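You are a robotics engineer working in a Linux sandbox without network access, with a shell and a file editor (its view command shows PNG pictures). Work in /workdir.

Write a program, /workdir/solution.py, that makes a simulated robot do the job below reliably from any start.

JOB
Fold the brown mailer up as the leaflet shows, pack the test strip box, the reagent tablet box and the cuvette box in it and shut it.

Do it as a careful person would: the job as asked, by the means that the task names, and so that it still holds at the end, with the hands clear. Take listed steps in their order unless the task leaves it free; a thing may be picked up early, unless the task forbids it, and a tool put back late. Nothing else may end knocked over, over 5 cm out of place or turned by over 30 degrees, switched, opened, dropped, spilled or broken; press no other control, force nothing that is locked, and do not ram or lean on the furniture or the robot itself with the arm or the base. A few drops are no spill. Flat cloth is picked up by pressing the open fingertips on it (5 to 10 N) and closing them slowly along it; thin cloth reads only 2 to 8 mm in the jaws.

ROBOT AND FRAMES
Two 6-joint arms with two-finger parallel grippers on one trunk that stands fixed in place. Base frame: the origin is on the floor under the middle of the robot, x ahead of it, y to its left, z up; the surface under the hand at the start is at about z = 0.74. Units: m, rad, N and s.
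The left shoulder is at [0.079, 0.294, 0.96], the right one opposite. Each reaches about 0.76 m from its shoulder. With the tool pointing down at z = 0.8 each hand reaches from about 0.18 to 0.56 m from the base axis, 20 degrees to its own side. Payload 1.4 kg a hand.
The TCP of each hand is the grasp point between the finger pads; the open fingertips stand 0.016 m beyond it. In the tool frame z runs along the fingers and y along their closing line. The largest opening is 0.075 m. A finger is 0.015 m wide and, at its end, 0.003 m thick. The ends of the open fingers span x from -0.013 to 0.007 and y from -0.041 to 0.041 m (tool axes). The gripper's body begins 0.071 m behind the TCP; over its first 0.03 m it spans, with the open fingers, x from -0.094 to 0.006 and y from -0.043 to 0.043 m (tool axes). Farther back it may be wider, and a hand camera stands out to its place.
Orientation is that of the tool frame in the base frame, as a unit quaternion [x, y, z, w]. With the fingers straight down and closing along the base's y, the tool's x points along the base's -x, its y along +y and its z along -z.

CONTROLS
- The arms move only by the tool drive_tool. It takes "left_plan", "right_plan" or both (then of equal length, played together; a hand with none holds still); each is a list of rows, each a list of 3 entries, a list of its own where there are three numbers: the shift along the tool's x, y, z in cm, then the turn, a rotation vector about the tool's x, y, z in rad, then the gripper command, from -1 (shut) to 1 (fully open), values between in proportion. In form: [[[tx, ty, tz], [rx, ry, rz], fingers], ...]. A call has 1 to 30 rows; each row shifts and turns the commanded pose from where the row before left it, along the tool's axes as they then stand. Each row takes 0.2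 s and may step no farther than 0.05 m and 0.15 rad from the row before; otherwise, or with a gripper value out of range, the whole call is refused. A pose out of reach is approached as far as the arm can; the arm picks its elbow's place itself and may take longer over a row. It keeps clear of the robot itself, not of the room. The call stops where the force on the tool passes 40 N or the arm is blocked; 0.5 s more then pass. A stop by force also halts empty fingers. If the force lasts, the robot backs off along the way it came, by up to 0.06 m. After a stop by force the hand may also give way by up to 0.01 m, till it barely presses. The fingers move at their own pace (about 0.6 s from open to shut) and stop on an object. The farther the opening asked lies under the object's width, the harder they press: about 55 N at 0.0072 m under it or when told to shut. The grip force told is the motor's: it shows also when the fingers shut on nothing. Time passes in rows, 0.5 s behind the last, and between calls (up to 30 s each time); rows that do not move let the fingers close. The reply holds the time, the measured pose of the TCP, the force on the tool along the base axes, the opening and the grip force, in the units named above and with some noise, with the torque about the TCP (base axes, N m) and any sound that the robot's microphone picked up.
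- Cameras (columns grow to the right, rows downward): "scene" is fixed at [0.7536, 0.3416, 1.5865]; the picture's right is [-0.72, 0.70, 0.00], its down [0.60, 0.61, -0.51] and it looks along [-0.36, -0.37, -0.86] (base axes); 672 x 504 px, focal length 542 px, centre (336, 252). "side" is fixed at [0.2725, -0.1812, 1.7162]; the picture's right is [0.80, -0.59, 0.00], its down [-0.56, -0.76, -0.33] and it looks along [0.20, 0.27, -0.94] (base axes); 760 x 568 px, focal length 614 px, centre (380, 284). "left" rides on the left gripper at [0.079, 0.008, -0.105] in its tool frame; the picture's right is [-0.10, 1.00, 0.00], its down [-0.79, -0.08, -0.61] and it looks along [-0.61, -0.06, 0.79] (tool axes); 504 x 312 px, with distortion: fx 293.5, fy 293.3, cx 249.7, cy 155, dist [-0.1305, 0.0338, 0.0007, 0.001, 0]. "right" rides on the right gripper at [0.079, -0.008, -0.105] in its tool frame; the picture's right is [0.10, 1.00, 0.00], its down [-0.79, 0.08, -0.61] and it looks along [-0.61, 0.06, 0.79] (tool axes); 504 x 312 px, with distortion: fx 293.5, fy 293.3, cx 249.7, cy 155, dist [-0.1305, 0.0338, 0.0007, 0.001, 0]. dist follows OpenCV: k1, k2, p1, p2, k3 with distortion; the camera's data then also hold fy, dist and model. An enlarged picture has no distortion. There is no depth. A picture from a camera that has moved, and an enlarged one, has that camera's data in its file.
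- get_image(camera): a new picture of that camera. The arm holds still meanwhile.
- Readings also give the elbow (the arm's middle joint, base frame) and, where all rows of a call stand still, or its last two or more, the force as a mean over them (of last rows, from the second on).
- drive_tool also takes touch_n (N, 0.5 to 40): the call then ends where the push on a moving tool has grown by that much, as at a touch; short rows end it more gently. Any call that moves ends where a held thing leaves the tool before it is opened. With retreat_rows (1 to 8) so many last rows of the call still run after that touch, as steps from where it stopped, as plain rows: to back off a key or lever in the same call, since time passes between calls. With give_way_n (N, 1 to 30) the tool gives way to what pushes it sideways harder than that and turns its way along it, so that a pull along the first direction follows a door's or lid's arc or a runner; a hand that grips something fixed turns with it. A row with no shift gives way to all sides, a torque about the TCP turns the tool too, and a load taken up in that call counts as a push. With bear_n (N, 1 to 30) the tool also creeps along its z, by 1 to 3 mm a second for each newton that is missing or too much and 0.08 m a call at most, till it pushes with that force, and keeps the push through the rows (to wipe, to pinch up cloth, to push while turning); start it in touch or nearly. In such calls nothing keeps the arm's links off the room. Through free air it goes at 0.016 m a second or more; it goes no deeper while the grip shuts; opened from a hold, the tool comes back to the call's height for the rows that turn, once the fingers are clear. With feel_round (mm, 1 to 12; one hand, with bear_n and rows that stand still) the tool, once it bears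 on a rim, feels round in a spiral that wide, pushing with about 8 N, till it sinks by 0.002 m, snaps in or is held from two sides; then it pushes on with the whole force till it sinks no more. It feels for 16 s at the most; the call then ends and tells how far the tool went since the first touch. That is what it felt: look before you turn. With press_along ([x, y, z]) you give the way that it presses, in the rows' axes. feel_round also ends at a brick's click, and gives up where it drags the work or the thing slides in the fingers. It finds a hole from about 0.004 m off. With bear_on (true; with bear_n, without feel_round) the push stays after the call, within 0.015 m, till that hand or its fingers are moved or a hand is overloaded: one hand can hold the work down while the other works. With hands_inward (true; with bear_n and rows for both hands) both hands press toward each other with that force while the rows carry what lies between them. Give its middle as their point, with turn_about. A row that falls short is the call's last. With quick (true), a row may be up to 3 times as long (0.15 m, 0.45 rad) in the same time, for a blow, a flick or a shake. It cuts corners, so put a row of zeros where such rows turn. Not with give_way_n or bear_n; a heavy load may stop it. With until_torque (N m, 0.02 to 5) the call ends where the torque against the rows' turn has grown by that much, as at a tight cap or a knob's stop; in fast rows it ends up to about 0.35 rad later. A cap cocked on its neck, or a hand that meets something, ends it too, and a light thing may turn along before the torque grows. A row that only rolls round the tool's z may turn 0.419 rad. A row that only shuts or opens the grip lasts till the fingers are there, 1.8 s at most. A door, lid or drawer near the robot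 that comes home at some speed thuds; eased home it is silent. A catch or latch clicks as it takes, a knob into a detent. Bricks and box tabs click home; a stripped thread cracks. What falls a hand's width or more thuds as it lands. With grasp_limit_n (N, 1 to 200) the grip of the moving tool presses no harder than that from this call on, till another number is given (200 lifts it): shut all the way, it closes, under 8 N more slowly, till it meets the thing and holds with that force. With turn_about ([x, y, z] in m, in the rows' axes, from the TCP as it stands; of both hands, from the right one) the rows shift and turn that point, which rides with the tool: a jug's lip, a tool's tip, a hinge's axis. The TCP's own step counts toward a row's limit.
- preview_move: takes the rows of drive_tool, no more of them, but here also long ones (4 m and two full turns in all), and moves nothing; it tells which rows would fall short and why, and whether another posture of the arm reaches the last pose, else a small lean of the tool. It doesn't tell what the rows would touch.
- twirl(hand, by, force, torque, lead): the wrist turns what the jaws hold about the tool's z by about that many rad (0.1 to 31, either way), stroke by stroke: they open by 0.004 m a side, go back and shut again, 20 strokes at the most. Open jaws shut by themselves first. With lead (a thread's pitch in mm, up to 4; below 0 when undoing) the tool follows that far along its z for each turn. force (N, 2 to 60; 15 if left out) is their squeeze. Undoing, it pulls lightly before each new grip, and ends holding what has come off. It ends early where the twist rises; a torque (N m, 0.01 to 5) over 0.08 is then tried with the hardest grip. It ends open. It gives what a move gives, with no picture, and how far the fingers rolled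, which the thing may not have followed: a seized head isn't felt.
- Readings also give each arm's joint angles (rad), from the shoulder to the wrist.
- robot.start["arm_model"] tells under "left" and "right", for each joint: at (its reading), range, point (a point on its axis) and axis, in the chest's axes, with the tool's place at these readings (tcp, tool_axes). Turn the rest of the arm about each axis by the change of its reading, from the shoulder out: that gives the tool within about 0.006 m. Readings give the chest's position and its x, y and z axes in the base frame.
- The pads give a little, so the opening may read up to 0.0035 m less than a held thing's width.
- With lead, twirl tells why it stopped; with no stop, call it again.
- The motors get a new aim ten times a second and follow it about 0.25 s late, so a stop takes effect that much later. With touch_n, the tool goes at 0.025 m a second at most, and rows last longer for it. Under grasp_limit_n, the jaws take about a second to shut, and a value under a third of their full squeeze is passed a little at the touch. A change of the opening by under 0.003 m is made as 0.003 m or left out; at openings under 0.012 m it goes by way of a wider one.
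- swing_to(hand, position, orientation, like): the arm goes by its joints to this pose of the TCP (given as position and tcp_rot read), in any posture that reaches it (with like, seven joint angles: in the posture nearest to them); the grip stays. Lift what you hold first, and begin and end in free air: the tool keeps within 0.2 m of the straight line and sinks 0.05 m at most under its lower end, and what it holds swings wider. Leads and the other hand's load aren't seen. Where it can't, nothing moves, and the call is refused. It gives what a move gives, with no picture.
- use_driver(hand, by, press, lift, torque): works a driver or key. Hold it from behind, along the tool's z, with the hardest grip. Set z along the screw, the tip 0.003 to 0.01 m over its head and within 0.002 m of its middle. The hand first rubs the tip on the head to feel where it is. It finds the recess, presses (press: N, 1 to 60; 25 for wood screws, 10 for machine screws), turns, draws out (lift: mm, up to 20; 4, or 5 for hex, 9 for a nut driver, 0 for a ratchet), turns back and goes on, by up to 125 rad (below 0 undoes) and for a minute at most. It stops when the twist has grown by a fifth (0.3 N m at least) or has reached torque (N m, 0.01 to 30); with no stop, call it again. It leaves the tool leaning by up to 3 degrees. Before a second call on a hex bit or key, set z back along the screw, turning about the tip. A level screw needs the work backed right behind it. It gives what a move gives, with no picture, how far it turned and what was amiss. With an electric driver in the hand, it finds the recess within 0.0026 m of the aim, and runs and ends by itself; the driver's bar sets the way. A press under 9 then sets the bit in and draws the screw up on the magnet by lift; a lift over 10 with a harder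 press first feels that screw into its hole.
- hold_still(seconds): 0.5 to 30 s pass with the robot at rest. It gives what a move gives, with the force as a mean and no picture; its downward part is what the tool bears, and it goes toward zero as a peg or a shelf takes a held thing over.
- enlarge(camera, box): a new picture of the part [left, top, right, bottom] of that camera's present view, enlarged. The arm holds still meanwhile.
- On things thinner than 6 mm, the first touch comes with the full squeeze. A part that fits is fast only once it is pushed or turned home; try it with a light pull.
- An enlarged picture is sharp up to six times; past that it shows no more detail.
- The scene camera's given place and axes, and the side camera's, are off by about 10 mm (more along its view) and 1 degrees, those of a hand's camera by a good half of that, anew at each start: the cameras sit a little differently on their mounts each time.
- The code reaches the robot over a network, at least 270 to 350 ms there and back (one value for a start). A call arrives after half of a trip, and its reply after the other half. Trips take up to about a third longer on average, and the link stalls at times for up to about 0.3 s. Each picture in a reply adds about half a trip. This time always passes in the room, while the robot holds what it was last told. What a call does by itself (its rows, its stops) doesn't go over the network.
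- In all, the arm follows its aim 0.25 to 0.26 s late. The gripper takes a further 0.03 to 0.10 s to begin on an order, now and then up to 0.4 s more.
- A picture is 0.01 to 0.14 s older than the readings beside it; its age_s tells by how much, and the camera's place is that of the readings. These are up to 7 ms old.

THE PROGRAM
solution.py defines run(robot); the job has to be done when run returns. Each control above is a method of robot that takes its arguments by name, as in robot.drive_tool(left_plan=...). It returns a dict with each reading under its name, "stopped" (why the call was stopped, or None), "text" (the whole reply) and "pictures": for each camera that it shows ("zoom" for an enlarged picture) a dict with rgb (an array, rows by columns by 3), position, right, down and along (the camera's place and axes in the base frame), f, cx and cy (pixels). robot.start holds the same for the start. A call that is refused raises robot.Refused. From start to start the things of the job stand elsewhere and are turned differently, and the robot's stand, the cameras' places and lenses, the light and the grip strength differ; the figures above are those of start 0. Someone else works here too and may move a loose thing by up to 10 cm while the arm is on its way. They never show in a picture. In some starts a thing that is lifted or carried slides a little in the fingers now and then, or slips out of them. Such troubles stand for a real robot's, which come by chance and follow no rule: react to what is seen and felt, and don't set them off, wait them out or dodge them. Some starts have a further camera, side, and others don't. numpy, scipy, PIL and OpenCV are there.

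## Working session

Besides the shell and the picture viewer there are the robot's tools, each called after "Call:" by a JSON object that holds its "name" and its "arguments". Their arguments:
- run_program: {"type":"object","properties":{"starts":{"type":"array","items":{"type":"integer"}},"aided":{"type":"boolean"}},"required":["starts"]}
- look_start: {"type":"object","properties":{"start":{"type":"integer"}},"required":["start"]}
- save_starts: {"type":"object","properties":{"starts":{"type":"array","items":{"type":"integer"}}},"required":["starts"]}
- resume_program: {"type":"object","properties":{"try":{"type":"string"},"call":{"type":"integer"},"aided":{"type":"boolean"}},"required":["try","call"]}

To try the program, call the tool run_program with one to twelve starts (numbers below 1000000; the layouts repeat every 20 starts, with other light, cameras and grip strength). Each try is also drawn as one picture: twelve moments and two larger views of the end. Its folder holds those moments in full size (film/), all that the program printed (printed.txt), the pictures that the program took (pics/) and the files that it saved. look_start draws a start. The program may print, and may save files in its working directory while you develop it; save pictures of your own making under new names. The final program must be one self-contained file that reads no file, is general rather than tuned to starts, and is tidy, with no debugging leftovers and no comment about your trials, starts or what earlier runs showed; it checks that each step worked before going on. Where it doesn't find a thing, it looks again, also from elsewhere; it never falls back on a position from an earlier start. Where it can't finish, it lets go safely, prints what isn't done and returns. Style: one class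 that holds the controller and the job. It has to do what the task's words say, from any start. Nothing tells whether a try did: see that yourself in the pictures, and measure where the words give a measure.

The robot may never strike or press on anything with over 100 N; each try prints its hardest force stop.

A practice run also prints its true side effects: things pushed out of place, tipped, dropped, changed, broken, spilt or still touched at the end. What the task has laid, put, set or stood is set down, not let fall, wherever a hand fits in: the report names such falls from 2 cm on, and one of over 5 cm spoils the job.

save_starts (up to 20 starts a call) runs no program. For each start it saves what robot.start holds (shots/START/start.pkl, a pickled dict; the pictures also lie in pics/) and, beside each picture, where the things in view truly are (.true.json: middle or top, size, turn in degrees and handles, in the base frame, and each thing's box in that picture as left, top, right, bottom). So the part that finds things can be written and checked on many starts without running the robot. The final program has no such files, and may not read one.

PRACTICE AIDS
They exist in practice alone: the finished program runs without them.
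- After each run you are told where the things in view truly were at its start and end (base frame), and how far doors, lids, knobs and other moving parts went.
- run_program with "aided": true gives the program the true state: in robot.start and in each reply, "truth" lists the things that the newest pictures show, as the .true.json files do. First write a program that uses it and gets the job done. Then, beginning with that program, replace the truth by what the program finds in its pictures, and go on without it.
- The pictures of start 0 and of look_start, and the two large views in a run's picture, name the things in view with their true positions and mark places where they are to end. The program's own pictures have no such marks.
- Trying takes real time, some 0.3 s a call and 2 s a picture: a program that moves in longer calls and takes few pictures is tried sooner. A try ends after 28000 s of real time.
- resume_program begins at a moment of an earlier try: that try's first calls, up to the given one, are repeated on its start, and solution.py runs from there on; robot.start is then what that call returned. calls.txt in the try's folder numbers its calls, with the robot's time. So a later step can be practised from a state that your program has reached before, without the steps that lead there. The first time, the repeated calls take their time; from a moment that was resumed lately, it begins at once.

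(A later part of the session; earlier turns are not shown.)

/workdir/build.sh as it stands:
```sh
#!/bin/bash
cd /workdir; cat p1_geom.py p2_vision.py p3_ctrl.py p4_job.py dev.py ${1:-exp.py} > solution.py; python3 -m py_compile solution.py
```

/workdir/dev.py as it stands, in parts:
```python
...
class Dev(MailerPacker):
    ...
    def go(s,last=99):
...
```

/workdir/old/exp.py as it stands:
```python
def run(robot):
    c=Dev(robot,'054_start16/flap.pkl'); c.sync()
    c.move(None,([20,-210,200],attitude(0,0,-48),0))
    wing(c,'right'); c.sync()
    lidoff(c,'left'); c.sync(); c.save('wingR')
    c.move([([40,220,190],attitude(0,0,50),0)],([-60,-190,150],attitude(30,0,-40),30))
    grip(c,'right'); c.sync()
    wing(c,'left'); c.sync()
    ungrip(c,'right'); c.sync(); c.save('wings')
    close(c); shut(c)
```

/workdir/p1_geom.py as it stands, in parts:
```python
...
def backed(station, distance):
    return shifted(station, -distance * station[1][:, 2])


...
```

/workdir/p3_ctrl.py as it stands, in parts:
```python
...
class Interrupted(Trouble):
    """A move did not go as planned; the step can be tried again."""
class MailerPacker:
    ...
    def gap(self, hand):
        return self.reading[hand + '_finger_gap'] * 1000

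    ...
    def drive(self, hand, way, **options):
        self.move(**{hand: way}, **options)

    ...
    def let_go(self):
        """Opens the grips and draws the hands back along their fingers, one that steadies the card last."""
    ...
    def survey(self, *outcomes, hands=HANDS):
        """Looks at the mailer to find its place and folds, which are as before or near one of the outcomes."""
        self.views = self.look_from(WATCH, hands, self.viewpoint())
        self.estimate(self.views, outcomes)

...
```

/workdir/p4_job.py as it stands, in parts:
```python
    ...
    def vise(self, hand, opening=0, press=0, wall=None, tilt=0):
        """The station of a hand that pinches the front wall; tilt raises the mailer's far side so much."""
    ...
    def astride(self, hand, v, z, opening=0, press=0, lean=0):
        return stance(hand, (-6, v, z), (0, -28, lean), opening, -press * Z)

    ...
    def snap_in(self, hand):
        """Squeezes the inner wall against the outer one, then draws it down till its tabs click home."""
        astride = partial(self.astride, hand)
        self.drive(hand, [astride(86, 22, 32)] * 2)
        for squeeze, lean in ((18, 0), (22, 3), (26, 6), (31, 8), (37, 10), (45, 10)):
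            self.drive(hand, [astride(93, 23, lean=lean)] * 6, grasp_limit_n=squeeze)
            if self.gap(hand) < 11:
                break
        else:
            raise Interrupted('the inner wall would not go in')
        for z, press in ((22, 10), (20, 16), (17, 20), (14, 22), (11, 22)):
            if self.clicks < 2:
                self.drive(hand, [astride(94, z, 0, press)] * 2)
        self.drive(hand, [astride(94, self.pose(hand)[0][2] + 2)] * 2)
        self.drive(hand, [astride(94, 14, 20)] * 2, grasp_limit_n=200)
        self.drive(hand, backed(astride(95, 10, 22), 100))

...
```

```bash
cd /workdir && cat p3_ctrl.py; cat dev.py; cat exp.py; sed -n 278,288p p4_job.py
```

```text
class Trouble(Exception):
    """A step of the job could not be done."""


class Interrupted(Trouble):
    """A move did not go as planned; the step can be tried again."""


class MailerPacker:
    """The controller of both arms, and the job."""

    def __init__(self, robot):
        self.robot = robot
        self.reading = robot.start
        chest = np.array(robot.start['chest position'])
        self.arms = {hand: nominal_arm(robot.start['arm_model'][hand], chest) for hand in HANDS}
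        self.errors = {hand: USUAL_ERRORS.copy() for hand in HANDS}
        self.aim = {hand: self.read_pose(hand) for hand in HANDS}
        self.opening = {hand: self.gap(hand) for hand in HANDS}
        self.place = None
        self.folds = dict.fromkeys(PANELS, 0.0)
        self.free_depth = None
        self.boxes = {}
        self.views = []
        self.clicks = 0

    # ---- Where the hands are

    def read_pose(self, hand):
        return (np.array(self.reading[hand + '_position']) * 1000,
                Rotation.from_quat(self.reading[hand + '_tcp_rot']).as_matrix())

    def gap(self, hand):
        return self.reading[hand + '_finger_gap'] * 1000

    def joints(self, hand):
        coarse = np.array(self.reading[hand + '_joint angles'])[JOINTS]
        return solve_joints(lambda q: chain(self.arms[hand], q), *self.read_pose(hand), coarse)[0]

    def pose(self, hand, place=None):
        """Where the middle between the fingertips truly is, and the attitude, in the mailer's frame."""
        tcp, tool = true_chain(self.arms[hand], self.joints(hand), self.errors[hand])[:2]
        rot, origin = frame_of(self.place if place is None else place)
        return rot.T @ (tcp + TIP * tool[:, 2] - origin), rot.T @ tool

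    # ---- Moving

    def command_for(self, hand, tip, tool, push, joints, place):
        """The pose to command, and its joints, so that the fingertips stand at tip and exert push."""
        arm, errors = self.arms[hand], self.errors[hand]
        rot, origin = frame_of(place)
        tip, tool = rot @ tip + origin, rot @ tool
        joints = solve_joints(lambda q: true_chain(arm, q, errors), tip - TIP * tool[:, 2], tool, joints)[0]
        points, axes = true_chain(arm, joints, errors)[2:]
        give = (np.cross(axes, tip - points) @ (rot @ push[:3]) + axes @ (rot @ push[3:])) / JOINT_STIFFNESS
        return chain(arm, joints + give)[:2], joints

    def can_reach(self, hand, station):
        """Whether a hand can take a station over the table, clear of the robot and of what stands behind."""
        arm, (tip, tool) = self.arms[hand], station[:2]
        joints, miss = solve_joints(lambda q: true_chain(arm, q, self.errors[hand]),
                                    tip + TABLE * Z - TIP * tool[:, 2], tool, self.joints(hand))
        margin = np.minimum(joints - arm['range'][:, 0], arm['range'][:, 1] - joints).min()
        x, y, z = (tip + HAND_CORNERS @ tool.T).T
        hits = (x < ROBOT_FRONT) & (z < 200) | (x > self.free_depth + 20) & (np.abs(y) < 280)
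        return miss < 1 and margin > 0.06 and joints[2] > 0.4 and not hits.any()

    def move(self, left=None, right=None, step=45, spin=8, place=None, **options):
        """Drives each hand through its stations, both in step with each other.

        A station is (tip, attitude[, opening[, push]]). step and spin limit a row, in mm and degrees.
        """
        place = self.place if place is None else place
        ways = {hand: [] if way is None else way if isinstance(way, list) else [way]
                for hand, way in zip(HANDS, (left, right))}
        joints, rows = {hand: self.joints(hand) for hand in HANDS}, {hand: [] for hand in HANDS}
        for k in range(max(map(len, ways.values()))):
            ends = dict(self.aim)
            for hand in HANDS:
                if k < len(ways[hand]):
                    tip, tool, opening, push = (*ways[hand][k], None, None)[:4]
                    push = np.r_[[] if push is None else push, np.zeros(6)][:6]
                    ends[hand], joints[hand] = self.command_for(hand, np.array(tip, float), tool, push,
                                                                joints[hand], place)
                    self.opening[hand] = self.opening[hand] if opening is None else opening
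            shifts = {h: ends[h][0] + TIP * ends[h][1][:, 2] - self.aim[h][0] - TIP * self.aim[h][1][:, 2]
                      for h in HANDS}
            turns = {h: turn_vector(self.aim[h][1].T @ ends[h][1]) for h in HANDS}
            count = int(np.ceil(max(0.5, *(np.linalg.norm(shifts[h]) / step for h in HANDS),
                                    *(np.degrees(np.linalg.norm(turns[h])) / spin for h in HANDS))))
            for hand in HANDS:
                for _ in range(count):
                    tcp, tool = self.aim[hand]
                    turned = tool @ turn(turns[hand] / count)
                    shift = shifts[hand] / count + TIP * (tool[:, 2] - turned[:, 2])
                    rows[hand].append([(tool.T @ shift / 10).tolist(), (turns[hand] / count).tolist(),
                                       float(np.clip(2 * self.opening[hand] / OPEN - 1, -1, 1))])
                    self.aim[hand] = tcp + shift, turned
        for k in range(0, len(rows['left']), 30):
            self.reading = self.robot.drive_tool(left_plan=rows['left'][k:k + 30],
                                                 right_plan=rows['right'][k:k + 30], **options)
            self.clicks += self.reading['text'].count('click')
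            if self.reading['stopped'] or 'out of reach' in self.reading['text']:
                self.aim = {hand: self.read_pose(hand) for hand in HANDS}
                raise Interrupted(self.reading['stopped'] or 'a pose was out of reach')

    def drive(self, hand, way, **options):
        self.move(**{hand: way}, **options)

    def sweep(self, hand, stick, start, end, drift):
        """Pushes a panel round its crease, which shifts by drift(), from the angle start to end.

        stick(angle) gives the station. The finger is kept on its arc, a little ahead of where it has got to.
        """
        angles = np.arange(start - 20, end + 20)
        arc = np.array([stick(angle)[0] for angle in angles])
        reached, offset = start, np.zeros(3)
        for _ in range(int(end - start) // 10 + 3):
            tip, tool, opening, push = stick(min(reached + 14, end))
            self.drive(hand, (tip + drift() + offset, tool, opening, push), step=8)
            misses = arc + drift() - self.pose(hand)[0]
            nearest = np.linalg.norm(misses, axis=1).argmin()
            offset += 0.7 * misses[nearest] + push * (angles[nearest] < reached + 5)
            offset *= min(1, 22 / np.linalg.norm(offset))
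            reached = max(reached, angles[nearest])
            if reached >= end:
                return

    def rider(self, hand, point):
        """A function that tells how far a point that rides with this hand has gone since now."""
        tip, tool = self.pose(hand)
        arm = tool.T @ (np.array(point) - tip)

        def drift():
            tip_now, tool_now = self.pose(hand)
            return tip_now + tool_now @ arm - point
        return drift

    def wait(self, seconds):
        self.reading = self.robot.hold_still(seconds=seconds)

    def settle(self, hand):
        """Sets the commanded pose anew where the hand stands; a stop leaves it uncertain."""
        tcp, tool = self.read_pose(hand)
        with contextlib.suppress(self.robot.Refused):
            self.reading = self.robot.swing_to(hand=hand, position=(tcp / 1000).tolist(),
                                               orientation=Rotation.from_matrix(tool).as_quat().tolist(),
                                               like=self.reading[hand + '_joint angles'])
            self.aim[hand] = tcp, tool

    def pinches_card(self, hand):
        return 0.5 < self.gap(hand) < 7

    def let_go(self):
        """Opens the grips and draws the hands back along their fingers, one that steadies the card last."""
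        for hand in sorted(HANDS, key=self.pinches_card):
            gap = self.gap(hand)
            here = (*self.pose(hand, BASE), 26 if self.pinches_card(hand) else 0 if gap < 1 else max(gap + 8, 56))
            with contextlib.suppress(Interrupted):
                self.drive(hand, [here] * 4 + [backed(here, np.clip(170 - here[0][2], 0, 100))], place=BASE,
                           step=20, grasp_limit_n=200)
            self.settle(hand)

    def attempt(self, action, done, *outcomes, tries=3):
        """Repeats an action till a look shows its result. outcomes are the folds that it may leave."""
        reason = 'it did not take'
        for _ in range(tries):
            if done():
                return
            try:
                action()
            except Interrupted as trouble:
                reason = str(trouble)
                self.let_go()
            self.survey(*outcomes)
        if not done():
            raise Trouble(reason)

    # ---- Seeing

    def view_of(self, name, picture):
        """A picture with its camera's true pose and the maps that the fits use."""
        view = {key: picture[key] for key in ('rgb', 'f', 'fy', 'cx', 'cy', 'dist') if key in picture}
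        view['rot'] = Rotation.from_matrix([picture['right'], picture['down'], picture['along']]).as_matrix()
        view['eye'] = np.array(picture['position']) * 1000
        view['brown'] = brownness(view['rgb'])
        view['hidden'] = np.zeros(view['brown'].shape, np.uint8)
        view['depth'] = 900.0
        if name in HANDS:
            tcp, tool = self.read_pose(name)
            view.update(depth=145.0, joints=self.joints(name),
                        mount=(view['rot'] @ tool, tool.T @ (view['eye'] - tcp)))
            view['rot'], view['eye'] = self.hand_camera(name, view, self.errors[name])
            view['hidden'] = own_fingers(view['rgb']).astype(np.uint8)
            view['brown'][view['hidden'] > 0] = 0
        return view

    def hand_camera(self, hand, view, errors):
        tcp, tool = true_chain(self.arms[hand], view['joints'], errors)[:2]
        return view['mount'][0] @ turn(-errors[12:15]) @ tool.T, tcp + tool @ (view['mount'][1] + errors[15:])

    def look(self, name):
        reply = self.robot.get_image(camera=name)
        self.reading = {**self.reading, **reply}
        return self.view_of(name, reply['pictures'][name])

    def look_from(self, postures, hands=HANDS, place=None):
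        """Pictures by the hands' cameras from these postures."""
        views = []
        for posture in postures:
            try:
                self.move(**{hand: [stance(hand, *posture, OPEN)] * 2 for hand in hands}, place=place)
            except Interrupted:
                for hand in hands:
                    self.settle(hand)
            views += [self.look(hand) for hand in hands]
        return views

    def solve_errors(self, shots):
        """Finds both arms' errors and the blank's place from hand pictures fitted to the flat blank."""
        start, ends = self.place.copy(), {}
        for hand in HANDS:
            views = [view for name, view, _, _ in shots if name == hand]
            light = np.percentile([view['rgb'].max(2) for view in views], 70, axis=0).astype(np.float32)
            rot, eye = views[0]['mount']
            ends[hand] = views[0], [fingertip_pixel(light, guess)
                                    for guess in to_pixels(views[0], (FINGER_ENDS - eye) @ rot.T)]

        def state(z):
            return ({hand: USUAL_ERRORS + ERROR_SPREAD * z[18 * k:][:18] for k, hand in enumerate(HANDS)},
                    start + z[36:] * [30, 30, 5])

        def misses(z):
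            errors, place = state(z)
            true_rot, true_origin = frame_of(place)
            out = [z]
            for hand, view, (seen_rot, seen_origin), weight in shots:
                back = seen_rot @ true_rot.T
                rot, eye = self.hand_camera(hand, view, errors[hand])
                rot, eye = rot @ back.T, back @ (eye - true_origin) + seen_origin
                out.append(weight @ np.r_[turn_vector(view['rot'] @ rot.T),
                                          view['rot'] @ (eye + view['depth'] * rot[2] - view['eye'])
                                          - view['depth'] * Z])
            for hand, (view, pixels) in ends.items():
                rot, eye = view['mount'][0] @ turn(-errors[hand][12:15]), view['mount'][1] + errors[hand][15:]
                out.append(2 * (to_pixels(view, (FINGER_ENDS - eye) @ rot.T) - pixels).ravel())
            return np.concatenate(out)

        result = least_squares(misses, np.zeros(39), loss='soft_l1', f_scale=2, max_nfev=15)
        self.errors, self.place = state(result.x)
        return result.cost / len(shots)

    def calibrate(self):
        """Looks at the flat blank from several postures to learn where the hands truly are."""
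        level = np.array([np.clip(self.place[0], 340, 380), self.place[1], 0])
        shots = []
        for posture in CALIBRATION:
            for hand, view in zip(HANDS, self.look_from([posture], place=level)):
                place = rough_fit([view], self.place, {})[0]
                fit = fit_mailer([view], place, {}, [1e-3] * 3, camera_doubt=(4.5, 15), reach=24)
                if fit and fit['count'] > 70:
                    spread = 2 * fit['spread'][3:, 3:] + np.diag([np.radians(0.1) ** 2] * 3 + [0.16] * 3)
                    shots.append((hand, fit['views'][0], frame_of(place),
                                  np.linalg.cholesky(np.linalg.inv(spread)).T))
        return (all(sum(shot[0] == hand for shot in shots) >= 4 for hand in HANDS)
                and self.solve_errors(shots) < 12)

    def viewpoint(self):
        return np.clip(self.place, [300, -30, -10], [430, 30, 10])

    def survey(self, *outcomes, hands=HANDS):
        """Looks at the mailer to find its place and folds, which are as before or near one of the outcomes."""
        self.views = self.look_from(WATCH, hands, self.viewpoint())
        self.estimate(self.views, outcomes)

    def estimate(self, views, outcomes):
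        creases = [name for name in PANELS if any(name in outcome for outcome in outcomes)]
        place, folds = max((rough_fit(views, self.place, {**self.folds, **outcome}, creases)
                            for outcome in (*outcomes, {})), key=lambda state: covered_card(views, *state))
        doubts = {name: 2 for name in ('front', 'back', 'lid')} | {name: 8 for name in creases}
        fit = fit_mailer(views, place, folds, [5, 5, 2], doubts, reach=10)
        if not fit:
            raise Trouble('the mailer is not where it was')
        self.place, self.folds = fit['place'], fit['folds']


# ======== development only
import pickle, time, os, sys, glob, traceback
np.set_printoptions(precision=1,suppress=True,linewidth=220)
LOG=open('log.txt','w');T0=time.time()
def log(*a): LOG.write(' '.join(map(str,a))+'\n'); LOG.flush()
NM={'front wall':'front','back wall':'back','lid':'lid','tuck flap':'flap'}
for _h in HANDS: NM.update({f'{_h} front ear':f'{_h} front ear',f'{_h} back ear':f'{_h} back ear',f'{_h} outer wall':f'{_h} outer',f'{_h} wall top':f'{_h} top',f'{_h} inner wall':f'{_h} inner',f'{_h} lid wing':f'{_h} wing'})
def short(n): return ''.join(w[0] for w in n.split()) if ' ' in n else n
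class Spy:
    def __init__(s,robot,n=0,truth={}): s.r=robot; s.start=robot.start; s.Refused=robot.Refused; s.n=n; s.truth={**truth,**{t['name']:t for t in robot.start.get('truth',[])}}
    def __getattr__(s,k):
        def f(**kw):
            s.n+=1; r=getattr(s.r,k)(**kw)
            s.truth.update({t['name']:t for t in r.get('truth') or []})
            return r
        return f
_fb=find_boxes
def find_boxes(view,name):
    R=_fb(view,name); t=DEV.tbox(name)
    if sys._getframe(1).f_code.co_name=='close_look' or sys._getframe(2).f_code.co_name=='close_look':
        log(f'B #{DEV.robot.n} {short(name)}',*[f'{r[0]:.2f} {r[1]} err {None if t is None else np.r_[(r[1]-t)[:2],((r[1]-t)[2]+90)%180-90]}' for r in R if r[0]>.4]); DEV.dump('box',dict(views=[view],name=name,truth=t))
    elif name=='cuvette box': DEV.dump('far',dict(views=[view],truth={b:DEV.tbox(b) for b in BOXES}))
    return R
class Dev(MailerPacker):
    TRUTH=False; DUMP=True; BLIND=False
    def survey(s,*a,**k):
        if not s.BLIND: return super().survey(*a,**k)
        s.place=s.tplace(); s.folds.update(s.tfolds()); s.folds['floor']*=s.folds['back']<30; s.last.update(U=0,V=0,TH=0)
    def __init__(s,robot,ck=None):
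        global DEV; DEV=s
        if ck:
            if isinstance(ck,tuple):
                fh=open(f'/workdir/runs/{ck[0]}/states.pkl','rb'); d=None
                try:
                    while 1:
                        e=pickle.load(fh)
                        if e['calls']==ck[1]: d=e
                except EOFError: pass
            else: d=pickle.load(open('/workdir/runs/'+ck+'.pkl','rb'))
            s.__dict__.update(d); s.robot=Spy(robot,d['calls'],d.get('truth',{})); s.reading={**s.reading,**robot.start}
        else: super().__init__(Spy(robot)); s.bias=np.zeros(3); s.next=0
        s.last={}; s.views=[]; s.__dict__.setdefault('clicks',0)
    def save(s,name):
        d={k:v for k,v in s.__dict__.items() if k not in('robot','views')}; d['calls']=s.robot.n; d['truth']=s.robot.truth; d['reading']={k:v for k,v in s.reading.items() if k!='pictures'}
        pickle.dump(d,open(name+'.pkl','ab' if name=='states' else 'wb'))
    def dump(s,kind,d):
        if s.DUMP:
            d['views']=[{k:(cv2.imencode('.png',x)[1] if k=='rgb' else x) for k,x in v.items() if k not in('brown','hidden')} for v in d['views']]
            pickle.dump(d,open(f'{kind}_{s.robot.n:03d}_{len(glob.glob(kind+"_*")):03d}.pkl','wb'))
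    def tbox(s,name):
        t=s.robot.truth.get(name)
        if t: return np.array([t['centre'][0]*1000,t['centre'][1]*1000,(t['yaw']+90+180)%360-180])+s.bias
    def tplace(s): return s.tbox('brown mailer')
    def tfolds(s): return {NM[n[13:]]:t['now'] for n,t in s.robot.truth.items() if 'now' in t}|({'floor':s.robot.truth['brown mailer']['tilt']} if s.robot.truth else {})
    def state(s):
        if s.tplace() is None or s.place is None: return ''
        t=s.robot.truth['brown mailer']; st={**s.tfolds(),**dict(zip(('U','V','TH'),s.in_mailer_frame(s.tplace())))}
        o=' '.join(f'{short(k)}={v:.0f}' for k,v in st.items() if abs(v-s.last.get(k,0))>1.2); s.last.update({k:v for k,v in st.items() if abs(v-s.last.get(k,0))>1.2}); return o
    def move(s,left=None,right=None,**kw):
        try: super().move(left,right,**kw)
        finally:
            f=sys._getframe(1)
            while f.f_code.co_name in('drive','sweep','look_from','rest'): f=f.f_back
            o=f"  #{s.robot.n} {f.f_code.co_name}:{f.f_lineno}"
            for h,w in zip(HANDS,(left,right)):
                if w is not None:
                    w=w[-1] if isinstance(w,list) else w; p=s.pose(h,kw.get('place'))[0]
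                    o+=f" |{h[0]} {p.round().astype(int)} e{p-w[0]} F{np.round(s.reading[h+'_wrist_force']).astype(int)} g{s.gap(h):.1f}"
            ex=[l[:90] for l in s.reading['text'].split('\n') if not (l.startswith(('left_','right_','time','chest','stops so')) or 'joints allow' in l)]
            log(o,*ex,'>',s.state()); s.save('states')
    def wait(s,seconds): super().wait(seconds); log(f'  #{s.robot.n} wait >',s.state()); s.save('states')
    def command_for(s,hand,tip,tool,push,joints,place):
        r=super().command_for(hand,tip,tool,push,joints,place); q=r[1]; rg=s.arms[hand]['range']; m=np.degrees(np.minimum(q-rg[:,0],rg[:,1]-q))
        if m.min()<2 or q[2]<.4: log('  LIMIT',hand,tip,np.degrees(q).round())
        return r
    def let_go(s): log('X let_go',repr(sys.exc_info()[1])); super().let_go()
    def solve_errors(s,shots):
        p=s.place; c=super().solve_errors(shots)
        if s.tplace() is not None: s.bias=s.bias+s.place-s.tplace()
        log(f'C cost {c:.1f} shots {len(shots)} coarse {p} -> {s.place} bias {s.bias}'); return c
    def is_packed(s,name):
        sh=[round(float(share_inside(v,name,s.place)),2) for v in s.views]; t=s.tbox(name); t=None if t is None else s.in_mailer_frame(t)
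        log('B inside',short(name),*sh,'true',t,s.robot.truth.get(name,{}).get('tilt'))
        return super().is_packed(name)
    def search(s):
        r=super().search(); log('B search',{short(k):(len(v),v[:1]) for k,v in r.items()}); return r
    def estimate(s,views,creases):
        p,f=s.place.copy(),dict(s.folds); s.dump('sv',dict(views=views,place=p,folds=f,creases=creases,tplace=s.tplace(),tfolds=s.tfolds())); t0=time.time()
        try: super().estimate(views,creases)
        except Trouble:
            log('X estimate failed')
            if not s.TRUTH: raise
        tf=s.tfolds()
        log(f'S #{s.robot.n} {s.place} err {None if s.tplace() is None else s.place-s.tplace()}',' '.join(f'{short(k)}={v:.0f}'+(f'({s.folds[k]:.0f})' if abs(s.folds[k]-v)>2.5 else '') for k,v in tf.items() if abs(v)>2.5 or abs(s.folds[k])>2.5) if tf else {short(k):round(v) for k,v in s.folds.items() if abs(v)>2})
        if s.TRUTH: s.place=s.tplace(); s.folds.update(tf); s.folds['floor']*=s.folds['back']<30
        s.last.update(U=0,V=0,TH=0); s.save('states')
    def go(s,last=99):
        for i,(text,step) in enumerate(list(s.steps())):
            if s.next<=i<=last:
                log(f'== {i} {text}{s.free_depth if i==1 else str()}: call {s.robot.n} t {s.reading["time"]:.0f} real {time.time()-T0:.0f}'); s.next=i; s.save(f'ck{i}')
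                try: step()
                except (Trouble,s.robot.Refused) as e: log('X FAILED',text,repr(e)); return
                except Exception: log('X',traceback.format_exc()); return
        s.next=last+1; s.save(f'ck{last+1}'); log(f'== end: call {s.robot.n} t {s.reading["time"]:.0f} real {time.time()-T0:.0f}')
        for b in BOXES:
            if s.tbox(b) is not None: log('E',b,s.in_mailer_frame(s.tbox(b)),s.robot.truth[b]['centre'][2],s.robot.truth[b]['tilt'])
def run(robot):
    s=Dev(robot,('066_start2',299)); s.DUMP=True
    try: s.snap_in('left')
    except Interrupted: s.let_go()
    s.drive('right', [s.vise('right', wall=88), s.vise('right',30,wall=87), s.vise('right',30,wall=87), backed(s.vise('right',30,wall=87), 80)])
    s.folds.update({'left back ear':90,'left front ear':90,'back':90})
    s.survey({'left outer':90,'left top':80,'left inner':99},{'left outer':51,'left top':52,'left inner':48})
    # right side: fail on purpose once, then recover
    real=s.snap_in
    def bad(hand):
        s.snap_in=real
        s.drive(hand, [s.astride(hand,86, 22, 32)] * 2)
        s.drive(hand, [s.astride(hand,93, 23)] * 6, grasp_limit_n=14)
        raise Interrupted('on purpose')
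    s.snap_in=bad
    _save=s.save
    Dev.save=lambda s,n:None
    s.next=12; s.go()
        self.move([stick(100, 220, -15, 25, 25, 1.4), stick(112, 195, 0, 20, 0, 1.5), stick(125, 140, 0, 20, 0, 2.1),
                   stick(135, 85, 0, 20, 0, 3.5)], step=15)
        self.move([stick(angle, 70, 0, 20, 0, 7) for angle in (143, 147, 147)], step=5)
        self.wait(6)
        self.move([stick(135, 85, 0, 20), stick(125, 140, 0, 20), stick(110, 195, 0, 20), stick(95, 220, -20, 30, 20),
                   stick(80, 220, -30, 35, 15), stick(80, 220, -30, 35, -25)], step=25)
        self.move(stance('left', (40, 170, 260), (-45, -10, 30)), up)

    def raise_wall(self, wall, span, action, least, outcome, tries=3):
        """Sets the mailer within this span of x and works on a wall till it stands at least so steep."""
        def lift():
```

```bash
cd /workdir && cat p2_vision.py
```

```text
def rim_samples(spacing=4.0):
    """For each panel, points along the top and bottom of its outline and the outline's direction."""
    samples = {}
    for name, panel in PANELS.items():
        corners = np.array(panel[3], float)
        points, ways = [], []
        for a, b in zip(corners, np.roll(corners, -1, 0)):
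            length = np.linalg.norm(b - a)
            count = max(1, round(length / spacing))
            for k in range(count):
                for z in (0, CARD):
                    points.append([*(a + (b - a) * (k + 0.5) / count), z])
                    ways.append([*((b - a) / length), 0])
        solid = np.array([[*corner, z] for corner in corners for z in (0, CARD)])
        samples[name] = np.array(points), np.array(ways), solid
    return samples


RIMS = rim_samples()


def to_pixels(view, points):
    """Pixels of points that are given in the camera's own axes."""
    xy = points[:, :2] / np.maximum(points[:, 2:], 1e-3)
    if view.get('dist') is not None:
        k1, k2, p1, p2 = view['dist'][:4]
        r2 = np.minimum((xy ** 2).sum(1, keepdims=True), 1.6)
        x, y = xy[:, :1], xy[:, 1:]
        xy = xy * (1 + k1 * r2 + k2 * r2 * r2) + np.c_[2 * p1 * x * y + p2 * (r2 + 2 * x * x),
                                                       p1 * (r2 + 2 * y * y) + 2 * p2 * x * y]
    return xy * [view['f'], view.get('fy', view['f'])] + [view['cx'], view['cy']]


def project(view, points):
    return to_pixels(view, (np.atleast_2d(points) - view['eye']) @ view['rot'].T)


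def nudged(view, change):
    """The view with its camera turned about a point in front of it, and shifted."""
    rot = turn(change[:3]) @ view['rot']
    pivot = view['eye'] + view['depth'] * view['rot'][2]
    return {**view, 'rot': rot, 'eye': pivot - rot.T @ (view['depth'] * Z + change[3:])}


def sample(image, pixels):
    pixels = pixels.astype(np.float32)
    return cv2.remap(image, pixels[..., 0], pixels[..., 1], cv2.INTER_LINEAR, borderMode=cv2.BORDER_CONSTANT)


def own_fingers(rgb):
    """Where a hand camera's picture shows the dark gripper it rides on."""
    light = cv2.GaussianBlur(rgb.max(2).astype(np.float32), (0, 0), 1)
    dark = (light < 0.22 * np.percentile(light, 85)).astype(np.uint8)
    dark[:100] = 0
    dark[-3:] = 1
    labels = cv2.connectedComponents(dark)[1]
    return cv2.dilate((labels == labels[-1, 0]).astype(np.uint8), np.ones((7, 7))) > 0


def brownness(rgb):
    """1 on brown card, -1 on the blue table and about 0 on grey things, in light and in shadow."""
    smooth = cv2.GaussianBlur(rgb.astype(np.float32), (0, 0), 0.7)
    red, blue, light = smooth[..., 0], smooth[..., 2], smooth.mean(2)
    hue = (red - blue) / (red + blue + 12)
    lit = light > 0.8 * np.percentile(light, 60)
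    card, table = hue[lit & (hue > 0.08)], hue[lit & (hue < -0.08)]
    high = np.median(card) if len(card) > 200 else 0.22
    low = np.median(table) if len(table) > 200 else -0.22
    return np.clip((hue - (high + low) / 2) / (0.3 * (high - low)), -1, 1).astype(np.float32)


def box_colour(view, name):
    """Where a view has the colour of this box, judged against the colour of the table."""
    logs = np.log(cv2.GaussianBlur(view['rgb'].astype(np.float32), (0, 0), 0.7) + 8)
    table = logs[view['brown'] < -0.5]
    table = table if len(table) > 200 else logs.reshape(-1, 3)
    logs -= np.median(table[table[:, 1] >= np.median(table[:, 1])], 0)
    warmth, redness, light = logs[..., 0] - logs[..., 2], logs[..., 0] - logs[..., 1], logs.mean(2)
    shade = np.maximum(-light, 0)
    if name == 'test strip box':
        mask = redness > 0.47 + 0.18 * shade
    elif name == 'reagent tablet box':
        mask = warmth < -0.22 - 0.36 * shade
    else:
        mask = (warmth > np.clip(0.26 - 0.3 * light, 0.18, 0.3)) & (warmth < 0.55 + 0.3 * shade) & (shade < 1.2)
    mask = cv2.morphologyEx((mask & (view['hidden'] == 0)).astype(np.uint8), cv2.MORPH_OPEN, np.ones((2, 2)))
    gaps = 3 if name == 'cuvette box' else 7  # the print breaks the coloured boxes up
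    mask = cv2.morphologyEx(mask, cv2.MORPH_CLOSE, np.ones((gaps, gaps)))
    return cv2.morphologyEx(mask, cv2.MORPH_OPEN, np.ones((5, 5)))


def find_boxes(view, name):
    """Score (1 at best) and place of each patch of a view that may be this box, lying flat."""
    length, width, height = BOXES[name]
    foot = height * (0.7 if name == 'cuvette box' else 0.4)
    corners = np.array([(u * length / 2, v * width / 2, z) for u in (1, -1) for v in (1, -1) for z in (foot, height)])

    def outline(place):
        rot, origin = frame_of(place)
        return cv2.convexHull(project(view, corners @ rot.T + origin).astype(np.float32))

    def overlap(place):
        model = outline(place)
        both = cv2.intersectConvexConvex(model, patch)[0]
        return both / (cv2.contourArea(model) + cv2.contourArea(patch) - both)

    found = []
    for contour in cv2.findContours(box_colour(view, name), cv2.RETR_EXTERNAL, cv2.CHAIN_APPROX_SIMPLE)[0]:
        patch = cv2.convexHull(contour.astype(np.float32))
        if cv2.contourArea(contour) < max(120, 0.55 * cv2.contourArea(patch)):
            continue
        middle = on_level(view, (patch.min(0) + patch.max(0)).ravel() / 2, (foot + height) / 2)
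        if not (100 < middle[0] < 800 and abs(middle[1]) < 620):
            continue
        place = max((np.r_[middle, yaw] for yaw in range(-90, 90, 10)), key=overlap)
        for step in (4, 2, 2, 1, 1, 0.5):
            for unit in np.eye(3):
                place = max((place + k * step * unit for k in (0, -1, 1, -2, 2)), key=overlap)
        found.append((overlap(place), place))
    return found


def share_inside(view, name, place):
    """What share of this box's top a view shows between the mailer's walls."""
    rot, origin = frame_of(place)
    points = np.array([(u, v, 20) for u in range(-48, 49, 2) for v in range(-86, 87, 2)]) @ rot.T + origin
    return 4 * sample(box_colour(view, name), project(view, points)[None]).sum() / np.prod(BOXES[name][:2])


def on_level(view, pixel, height):
    """The x and y at which a pixel's ray comes down to this height over the table."""
    ray = Z.copy()
    for _ in range(12):
        ray[:2] += (pixel - to_pixels(view, ray[None])[0]) / view['f']
    ray = ray @ view['rot']
    return (view['eye'] + ray * (TABLE + height - view['eye'][2]) / min(ray[2], -1e-3))[:2]


def from_above(view, xs, ys):
    """A view's brownness, laid out on a grid on the table; 0 where unseen."""
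    points = np.stack([*np.meshgrid(xs, ys, indexing='ij'), np.full((len(xs), len(ys)), TABLE)], -1)
    seen = (points.reshape(-1, 3) - view['eye']) @ view['rot'].T
    pixels = np.where(seen[:, 2:] > 20, to_pixels(view, seen), -9)
    return sample(view['brown'], pixels.reshape(len(xs), len(ys), 2))


def footprint(place, xs, ys):
    """Which cells of a grid on the table the flat blank covers."""
    mask = np.zeros((len(xs), len(ys)), np.uint8)
    for panel in PANELS.values():
        corners = np.array(panel[3]) @ about(Z, place[2])[:2, :2].T + place[:2]
        cells = (corners - [xs[0], ys[0]])[:, ::-1] / (xs[1] - xs[0])
        cv2.fillConvexPoly(mask, np.round(cells * 16).astype(np.int32), 1, shift=4)
    return mask


def find_blank(views):
    """The score (1 at best) and place at which the flat blank covers card and has table around it."""
    xs, ys, around = np.arange(0, 900, 6.0), np.arange(-600, 600, 6.0), np.arange(-318, 319, 6.0)
    charts = np.array([from_above(view, xs, ys) for view in views])
    chart = (charts.sum(0) / (np.abs(charts).sum(0) + 0.2)).astype(np.float32)
    best = -1, None
    for yaw in range(-180, 180, 4):
        inside = footprint(np.array([0, 0, yaw]), around, around)
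        ring = cv2.dilate(inside, np.ones((9, 9))) - inside
        score = cv2.filter2D(chart, -1, (inside / inside.sum() - ring / ring.sum()) / 2,
                             borderType=cv2.BORDER_CONSTANT)
        row, col = np.unravel_index(score.argmax(), score.shape)
        if score[row, col] > best[0]:
            best = score[row, col], np.array([xs[row], ys[col], yaw])
    return best


def free_depth(views, place):
    """Up to which x the table is free behind the flat blank."""
    xs, ys = np.arange(place[0], 900, 4.0), np.arange(-90, 90, 4.0)
    table = np.any([from_above(view, xs, ys) < -0.5 for view in views], 0)
    free = (table | (cv2.dilate(footprint(place, xs, ys), np.ones((7, 7))) > 0)).mean(1) > 0.5
    return xs[np.argmin(np.r_[free[:-1], False])]


def placed_frames(place, folds):
    rot, origin = frame_of(place)
    return {name: (rot @ r, rot @ t + origin) for name, (r, t) in panel_frames(folds).items()}


def silhouette(view, frames):
    """The mailer's outline in a view: panel numbers, points in their panels, pixels, outward normals."""
    height, width = view['rgb'].shape[:2]
    mask = np.zeros((height * 4, width * 4), np.uint8)
    parts = []
    for number, (name, (points, ways, solid)) in enumerate(RIMS.items()):
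        rot = view['rot'] @ frames[name][0]
        shift = view['rot'] @ (frames[name][1] - view['eye'])
        seen = points @ rot.T + shift
        hull = np.r_[seen, solid @ rot.T + shift]
        hull = hull[hull[:, 2] > 15]
        if len(hull) > 2:
            corners = np.clip((to_pixels(view, hull) + 0.5) * 4, -2e4, 2e4).astype(np.int32)
            cv2.fillConvexPoly(mask, cv2.convexHull(corners), 1)
        parts.append((np.full(len(points), number), points, seen, seen + 0.5 * ways @ rot.T))
    numbers, points, seen, ahead = map(np.concatenate, zip(*parts))
    pixels = to_pixels(view, seen)
    along = to_pixels(view, ahead) - pixels
    normals = along[:, ::-1] * [1, -1] / (np.linalg.norm(along, axis=1, keepdims=True) + 1e-9)

    def covered(distance):
        return sample(mask, ((pixels + normals * distance + 0.5) * 4 - 0.5)[None])[0] > 0

    normals[covered(2) & ~covered(-2)] *= -1
    keep = (seen[:, 2] > 20) & (pixels > 5).all(1) & (pixels < [width - 6, height - 6]).all(1)
    keep &= ~covered(0.7) & ~covered(3) & ~covered(5) & covered(-2) & covered(-5)
    return numbers[keep], points[keep], pixels[keep], normals[keep]


def covered_card(views, place, folds):
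    """How many more pixels of card than of table the mailer would cover in the views."""
    solids = [RIMS[name][2] @ rot.T + shift for name, (rot, shift) in placed_frames(place, folds).items()]
    corners, ends, total = np.concatenate(solids), np.cumsum([len(solid) for solid in solids])[:-1], 0
    for view in views:
        seen = (corners - view['eye']) @ view['rot'].T
        pixels = np.clip(to_pixels(view, seen) * 8, -2e5, 2e5).astype(np.int32)
        brown = view['brown'][::2, ::2]
        mask = np.zeros(brown.shape, np.uint8)
        for panel, ahead in zip(np.split(pixels, ends), np.split(seen[:, 2] > 15, ends)):
            if ahead.sum() > 2:
                cv2.fillConvexPoly(mask, cv2.convexHull(panel[ahead]), 1, shift=4)
        total += 4 * brown[mask > 0].sum()
    return total


def rough_fit(views, place, folds, creases=()):
    """Tries the creases' angles and the place, one at a time, for what covers the card best."""
    def state(x):
        return place + x[:3], {**folds, **{name: folds.get(name, 0) + x[3 + k] for k, name in enumerate(creases)}}

    def score(x):
        return covered_card(views, *state(x)) - len(views) * (4 * np.abs(x[:3]).sum() + np.abs(x[3:]).sum())

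    x = np.zeros(3 + len(creases))
    for step in (8, 4, 2):
        for k, unit in enumerate(np.eye(len(x))):
            if k < 3:
                changes = np.arange(-4, 5) * step * (0.4 if k == 2 else 1)
            else:
                now = folds.get(creases[k - 3], 0) + x[k]
                changes = np.r_[0, np.arange(-40, 125, 2 * step) - now]
            x = max((x + change * unit for change in changes), key=score)
    return state(x)


def card_edges(brown, pixels, normals, reach):
    """How far along each normal the card gives way to the table, and where it clearly does."""
    steps = np.arange(-reach - 4, reach + 4.1, 0.5)
    profile = sample(brown, pixels[:, None] + normals[:, None] * steps[None, :, None])
    sums = np.cumsum(np.pad(profile, ((0, 0), (1, 0))), 1)
    at, rows = np.arange(8, len(steps) - 8), np.arange(len(pixels))
    inside, outside = (sums[:, at] - sums[:, at - 8]) / 8, (sums[:, at + 1] - sums[:, at + 9]) / 8
    score = np.where((inside > 0.35) & (outside > 0.35), inside + outside - 0.3 * (steps[at] / reach) ** 2, -9)
    best = score.argmax(1)
    near = profile[rows[:, None], at[best][:, None] + np.arange(-3, 4)]
    return steps[at[best]] + 0.25 * near.sum(1), score[rows, best] > 0.8


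def fit_mailer(views, place, folds, place_doubt, fold_doubts=None, camera_doubt=(0.2, 0.7), reach=30):
    """Moves the mailer, its creases and the cameras, each within its doubt, till the outline fits."""
    names = list(fold_doubts or {})
    doubt = np.r_[place_doubt, [fold_doubts[name] for name in names],
                  np.tile(np.repeat([np.radians(camera_doubt[0]), camera_doubt[1]], 3), len(views))]
    first = 3 + len(names)

    def state(z):
        x = z * doubt
        bent = {**folds, **{name: folds.get(name, 0) + x[3 + k] for k, name in enumerate(names)}}
        return place + x[:3], bent, [nudged(view, x[first + 6 * k:][:6]) for k, view in enumerate(views)]

    def misses(z):
        where, bent, cameras = state(z)
        rots, shifts = map(np.array, zip(*placed_frames(where, bent).values()))
        return np.concatenate([
            ((project(camera, np.einsum('nij,nj->ni', rots[numbers], points) + shifts[numbers]) - found)
             * normals).sum(1) for camera, (numbers, points, found, normals) in zip(cameras, matches)])

    z = np.zeros(len(doubt))
    for span in [s for s in (48, 36, 24, 16, 10, 6) if s <= reach * 1.2] + [4, 3, 3]:
        where, bent, cameras = state(z)
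        frames, matches, expected = placed_frames(where, bent), [], []
        for camera in cameras:
            numbers, points, pixels, normals = silhouette(camera, frames)
            if len(pixels):
                offset, clear = card_edges(camera['brown'], pixels, normals, span)
                expected.append(numbers[~sample(camera['hidden'], pixels[None])[0].astype(bool)])
            else:
                offset, clear = np.zeros(0), np.zeros(0, bool)
            matches.append((numbers[clear], points[clear], (pixels + normals * offset[:, None])[clear],
                            normals[clear]))
        if sum(len(match[0]) for match in matches) < 12:
            return None
        miss = misses(z)
        slope = np.stack([(misses(z + 1e-3 * e) - miss) / 1e-3 for e in np.eye(len(z))], 1)
        for k in range(5):
            scale = max(span / (3 + 1.5 * k), 0.7)
            weight = 0.25 / (scale ** 2 + miss ** 2)
            information = slope.T @ (slope * weight[:, None]) + np.eye(len(z))
            step = -np.linalg.solve(information, slope.T @ (weight * miss) + z)
            z, miss = z + step, miss + slope @ step
    where, bent, cameras = state(z)
    good = np.concatenate([match[0] for match in matches])[np.abs(miss) < 1.5]
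    return {'place': where, 'folds': bent, 'views': cameras,
            'spread': np.linalg.inv(information) * np.outer(doubt, doubt),
            'found': dict(zip(PANELS, np.bincount(good, minlength=len(PANELS)))),
            'expected': dict(zip(PANELS, np.bincount(np.concatenate(expected), minlength=len(PANELS)))),
            'count': len(good)}


def fingertip_pixel(light, guess):
    """The end of the dark finger that points up near this pixel."""
    col, row = np.round(guess).astype(int)
    window = cv2.resize(light[row - 30:row + 30, col - 28:col + 28], None, fx=4, fy=4,
                        interpolation=cv2.INTER_CUBIC)
    dark = window < (np.percentile(window, 5) + np.median(window[:100])) / 2
    _, labels, stats, _ = cv2.connectedComponentsWithStats(dark.astype(np.uint8))
    finger = labels == 1 + stats[1:, cv2.CC_STAT_AREA].argmax()
    top = min(np.argmax(finger.sum(1) >= 8), len(finger) - 13)
    return np.array([(np.flatnonzero(finger[top + 12]).mean() + 0.5) / 4 + col - 28.5, top / 4 + row - 30.5])
```

```bash
cd /workdir && ls runs | tail -30; for r in 064_start16 065_start16 066_start2 066_start19 066_start10 066_start8; do echo "--- $r"; grep -nE "^==|roll|snap|^X" runs/$r/log.txt | grep -vE "^[0-9]+:== ([0-9]|10) " | cut -c1-200 | tail -42; done
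```

```text
057_start16
057_start2
058_start15
058_start16
059_start15
059_start16
060_start19
061_start15
061_start16
061_start19
061_start2
062_start19
063_start19
064_start16
065_start16
066_start10
066_start19
066_start2
066_start8
067_start20
067_start21
067_start23
067_start24
067_start25
067_start26
067_start27
067_start29
067_start30
067_start31
068_start2
--- 064_start16
53:== 11 roll the left wall: call 259 t 491 real 741
61:  #269 roll_side:1168 |l [ -9 250  10] e[-1.4 -0.5 -0.9] F[-2 -2  1] g0.0 |r [-51 -62  48] e[ 2.2 -0.  -0.5] F[-4 -1  0] g2.4 > ro=3 floor=6 U=2 V=-2
62:  #270 roll_side:1170 |l [-10 203   7] e[-1.8 -1.6 -1.8] F[ 1  2 -3] g0.0 > 
63:  #271 roll_side:1171 |r [-54 -59  32] e[-0.2 -1.3 -1.3] F[-1 -1 16] g2.4 > ro=1 li=5 front=90 lt=5 lo=9 floor=0
64:  #272 roll_side:1172 |l [-11 118  80] e[-2.9 -3.   2.1] F[ 0  1 -1] g60.9 > li=6 lt=7 lo=85 lbe=88
65:  #273 roll_side:1174 |l [-14  83  72] e[-5.9 -2.2 -0.3] F[-2  2  0] g60.9 > li=13 lt=31 lo=90 lbe=90
66:  #274 roll_side:1174 |l [-14  78  52] e[-5.8  2.1 -2.1] F[-2  0  3] g53.1 > lt=84
67:  #275 roll_side:1174 |l [-15  85  26] e[-7.1  7.2 -2.2] F[0 0 2] g48.0 > li=55 lt=89
68:  #276 roll_side:1174 |l [-15  86  18] e[-6.8  6.6 -1.7] F[-1  0  2] g45.0 > li=60 lt=91
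69:  #277 roll_side:1175 |l [-12  83  22] e[-4.1 -3.2 -0.2] F[-2  0 -1] g32.4 > li=62 lo=89
70:  #278 roll_side:1177 |l [-10  90  24] e[-2.3 -3.3  1.3] F[ 0 -1  0] g16.2 > li=93 lt=77
71:  #279 roll_side:1177 |l [-11  92  24] e[-3.4 -1.2  0.8] F[-3  2 -1] g9.0 > li=110 lt=70 lo=90
72:  #280 roll_side:1181 |l [-12  93  23] e[-3.8 -0.8  0.5] F[-1  1 11] g9.0 > 
73:  #281 roll_side:1181 |l [-13  93  20] e[-4.6 -0.5 -0.1] F[-1  1 20] g9.0 heard: click, click > li=100 lt=80
74:  #282 roll_side:1184 |l [-10  93  23] e[-1.6 -0.8  1. ] F[-4  1  0] g9.0 > 
75:  #283 roll_side:1185 |l [-10  93  15] e[-2.4 -1.1  1.3] F[0 0 2] g20.1 > 
76:  #284 roll_side:1186 |l [-57  95  98] e[-1.9  0.3 -0.3] F[ 1  0 -2] g23.1 > back=88
82:== 12 roll the right wall: call 294 t 553 real 862
90:  #304 roll_side:1168 |l [-54  61  40] e[-0.8 -0.9  1.6] F[-2  1  2] g2.4 |r [  -5 -249   11] e[2.6 1.2 0.4] F[-2  2  3] g0.0 > floor=6
91:  #305 roll_side:1170 |r [  -5 -204    9] e[ 3.2  1.3 -0.1] F[ 2  0 -1] g0.0 > 
92:  #306 roll_side:1171 |l [-56  60  33] e[-2.9  1.7 -0.7] F[-1  2 16] g2.4 > ro=9 rt=5 ri=5 floor=0
93:  #307 roll_side:1172 |r [  -8 -118   80] e[-0.3  3.   1.9] F[ 2 -1 -3] g60.9 > ro=86 rfe=89 rt=7 ri=6
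94:  #308 roll_side:1174 |r [ -9 -83  71] e[-1.2  2.8 -1.7] F[ 0 -3  1] g60.9 > ro=90 rt=36 ri=13 rbe=90
95:  #309 roll_side:1174 |r [-10 -79  50] e[-2.2 -3.3 -3.5] F[-2 -1  2] g52.8 > rt=89 ri=11
96:  #310 roll_side:1174 |r [-11 -84  25] e[-3.1 -6.2 -2.9] F[2 2 2] g48.0 > rt=99 ri=43
97:  #311 roll_side:1174 |r [-10 -85  18] e[-1.9 -6.3 -2. ] F[-2  0  2] g45.0 > ri=50
98:  #312 roll_side:1175 |r [ -9 -84  20] e[-0.7  2.4 -2. ] F[-1  1  0] g32.1 > ri=54
99:  #313 roll_side:1177 |r [ -7 -88  22] e[ 0.8  4.7 -0.8] F[ 0  0 -1] g22.8 > ro=89 rt=95 ri=66
100:  #314 roll_side:1177 |r [ -8 -87  22] e[-0.4  5.6 -0.6] F[2 0 1] g20.7 > rt=86 ri=78
101:  #315 roll_side:1177 |r [ -7 -93  23] e[ 0.8  0.  -0.5] F[-6 -5  6] g8.7 > rt=70 ri=110
102:  #316 roll_side:1181 |r [ -8 -94  21] e[-0.2  0.2 -0.7] F[-4 -3 11] g8.7 > 
103:  #317 roll_side:1181 |r [ -9 -94  20] e[-1.1  0.1 -0.2] F[-3 -4 20] g8.7 > 
104:  #318 roll_side:1181 |r [-10 -94  17] e[-2.3 -0.2 -0.2] F[-4 -2 26] g9.0 heard: click, click > ro=90 rt=80 ri=100
105:  #319 roll_side:1184 |r [ -6 -95  21] e[ 1.6 -0.6  1.8] F[-5 -2  8] g9.0 > 
106:  #320 roll_side:1185 |r [ -6 -93  14] e[2.2 0.7 0.4] F[1 0 2] g19.8 > ri=99
107:  #321 roll_side:1186 |r [-53 -93  98] e[1.9 2.3 0. ] F[3 4 0] g22.8 > 
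113:== 13 pack the test strip box: call 331 t 617 real 993
151:X FAILED pack the test strip box Trouble('the test strip box was not found')
--- 065_start16
1:== 13 pack the test strip box: call 331 t 618 real 497
14:== 14 pack the reagent tablet box: call 346 t 645 real 537
27:== 15 pack the cuvette box: call 361 t 675 real 585
40:== 16 fold the flap and the right wing: call 376 t 705 real 632
101:== 17 fold the left wing: call 450 t 847 real 957
122:== 18 shut the lid: call 477 t 899 real 1088
151:== end: call 510 t 965 real 1202
--- 066_start2
122:X let_go Interrupted('stopped in row 17 (left hand): the force on the tool passed its limit at 40 N (the readings are from after the stop); the commanded pose is now the measured one')
205:== 11 roll the left wall: call 279 t 553 real 870
216:  #292 roll_side:1176 |l [-13 249  13] e[-4.9 -1.3  1.8] F[-2 -1  2] g0.0 |r [-53 -65  47] e[-0.6 -3.8 -0.9] F[ 0  1 -4] g2.6 > ro=3 back=87 floor=6 V=-3
217:  #293 roll_side:1178 |l [-11 204  10] e[-3.3 -1.2  0.7] F[0 1 1] g0.0 > 
218:  #294 roll_side:1179 |r [-56 -63  32] e[-2.1 -5.1 -1.2] F[ 0  0 19] g2.6 > front=90 ro=1 lo=8 lt=5 li=5 floor=0
219:  #295 roll_side:1180 |l [-13 119  80] e[-4.5 -1.9  2.1] F[ 0  2 -1] g60.8 > lo=83 lt=7 li=6 lbe=88
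220:  #296 roll_side:1182 |l [-15  84  73] e[-7.  -1.8 -0.1] F[-1  3  2] g60.8 > lo=90 lt=28 li=14 lbe=90
221:  #297 roll_side:1182 |l [-15  78  50] e[-7.   2.3 -3.2] F[0 2 0] g53.1 > lo=89 lt=87 li=12
222:  #298 roll_side:1182 |l [-15  86  26] e[-7.3  7.5 -1.9] F[-2  3  3] g48.0 > lfe=90 lt=97 li=48
223:  #299 roll_side:1182 |l [-14  86  19] e[-5.8  6.9 -1.2] F[-1  1  3] g45.1 > li=53
224:  #300 roll_side:1183 |l [-12  82  22] e[-4.4 -3.9 -0.4] F[ 2 -3  0] g32.3 > 
225:  #301 roll_side:1185 |l [-11  87  23] e[-3.4 -6.4  0.5] F[ 1 -2 -2] g21.8 > lt=95 li=67
226:  #302 roll_side:1185 |l [-11  87  24] e[-3.3 -6.1  0.6] F[ 2 -2 -2] g20.8 > lt=92 li=70
227:  #303 roll_side:1185 |l [-12  87  24] e[-3.5 -6.4  0.7] F[-1  1  0] g20.2 > lt=88 li=75
228:  #304 roll_side:1189 |l [-13  88  22] e[-5.  -5.9 -0. ] F[-2  2 12] g18.2 > lt=84 li=82
229:  #305 roll_side:1189 |l [-14  90  21] e[-6.1 -4.5  0.7] F[-4  3 21] g17.9 > li=83
230:  #306 roll_side:1189 |l [-17  92  17] e[-8.5 -2.1  0.4] F[-2  1 25] g17.6 > lt=82 li=85
231:  #307 roll_side:1189 |l [-18  92  15] e[-10.2  -1.8   0.9] F[-3  3 32] g17.6 > 
232:  #308 roll_side:1189 |l [-12  89  22] e[-3.6 -4.8 10.6] F[-3  3 18] g17.0 stopped in row 2 (left hand): the force on the tool passed its limit at 43 N (the readings are from after the stop); the 
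233:X let_go Interrupted('stopped in row 2 (left hand): the force on the tool passed its limit at 43 N (the readings are from after the stop); the commanded pose is now the measured one')
249:  #333 roll_side:1176 |l [ 70 178  62] e[ 78.4 -72.   50.9] F[ 3  0 -2] g0.0 |r [-43 -73  31] e[ 10.3 -11.6 -17.5] F[3 1 5] g2.6 left hand out of reach, approached as far as the arm can: row 1 (ro
250:X let_go Interrupted('a pose was out of reach')
255:X FAILED roll the left wall Interrupted('a pose was out of reach')
--- 066_start19
122:X let_go Interrupted('stopped in row 16 (left hand): the force on the tool passed its limit at 40 N (the readings are from after the stop); the commanded pose is now the measured one')
132:X let_go Interrupted('stopped in row 14 (left hand): the force on the tool passed its limit at 40 N (the readings are from after the stop); the commanded pose is now the measured one')
154:X let_go Interrupted('stopped in row 15 (left hand): the force on the tool passed its limit at 40 N (the readings are from after the stop); the commanded pose is now the measured one')
160:X FAILED fold the front wall Trouble('stopped in row 15 (left hand): the force on the tool passed its limit at 40 N (the readings are from after the stop); the commanded pose is now the measured o
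--- 066_start10
34:X FAILED make room for folding Trouble('the test strip box was not found')
--- 066_start8
38:X FAILED make room for folding Trouble('the test strip box was not found')
```

```bash
cd /workdir && python - <<'E'
s=open('p4_job.py').read()
s=s.replace("""            if self.gap(hand) < 11:
                break""","""            if self.gap(hand) < 11 + 0.4 * lean:
                break""")
s=s.replace("for z, press in ((22, 10), (20, 16), (17, 20), (14, 22), (11, 22)):","for z, press in ((23, 0), (22, 10), (20, 16), (17, 20), (14, 22), (11, 22)):")
open('p4_job.py','w').write(s)
E
cat > exp.py <<'E'
def run(robot):
    s=Dev(robot,('066_start2',299)); s.DUMP=True
    try:
        s.snap_in('left')
        s.drive('right', [s.vise('right', wall=88), s.vise('right',30,wall=87), s.vise('right',30,wall=87), backed(s.vise('right',30,wall=87), 80)])
    except Interrupted: s.let_go(); return
    s.folds.update({'left back ear':90,'left front ear':90,'back':90})
    s.survey({'left outer':90,'left top':80,'left inner':99},{'left outer':51,'left top':52,'left inner':48})
    # right side: fail on purpose once, then recover
    real=s.snap_in
    def bad(hand):
        del s.snap_in
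        s.drive(hand, [s.astride(hand,86, 22, 32)] * 2)
        s.drive(hand, [s.astride(hand,93, 23)] * 6, grasp_limit_n=14)
        raise Interrupted('on purpose')
    s.snap_in=bad
    _save=Dev.save
    def save(s,n):
        b=s.__dict__.pop('snap_in',None); _save(s,n)
        if b: s.snap_in=b
    Dev.save=save
    s.next=12; s.go()
E
./build.sh
```

```text
(no output)
```

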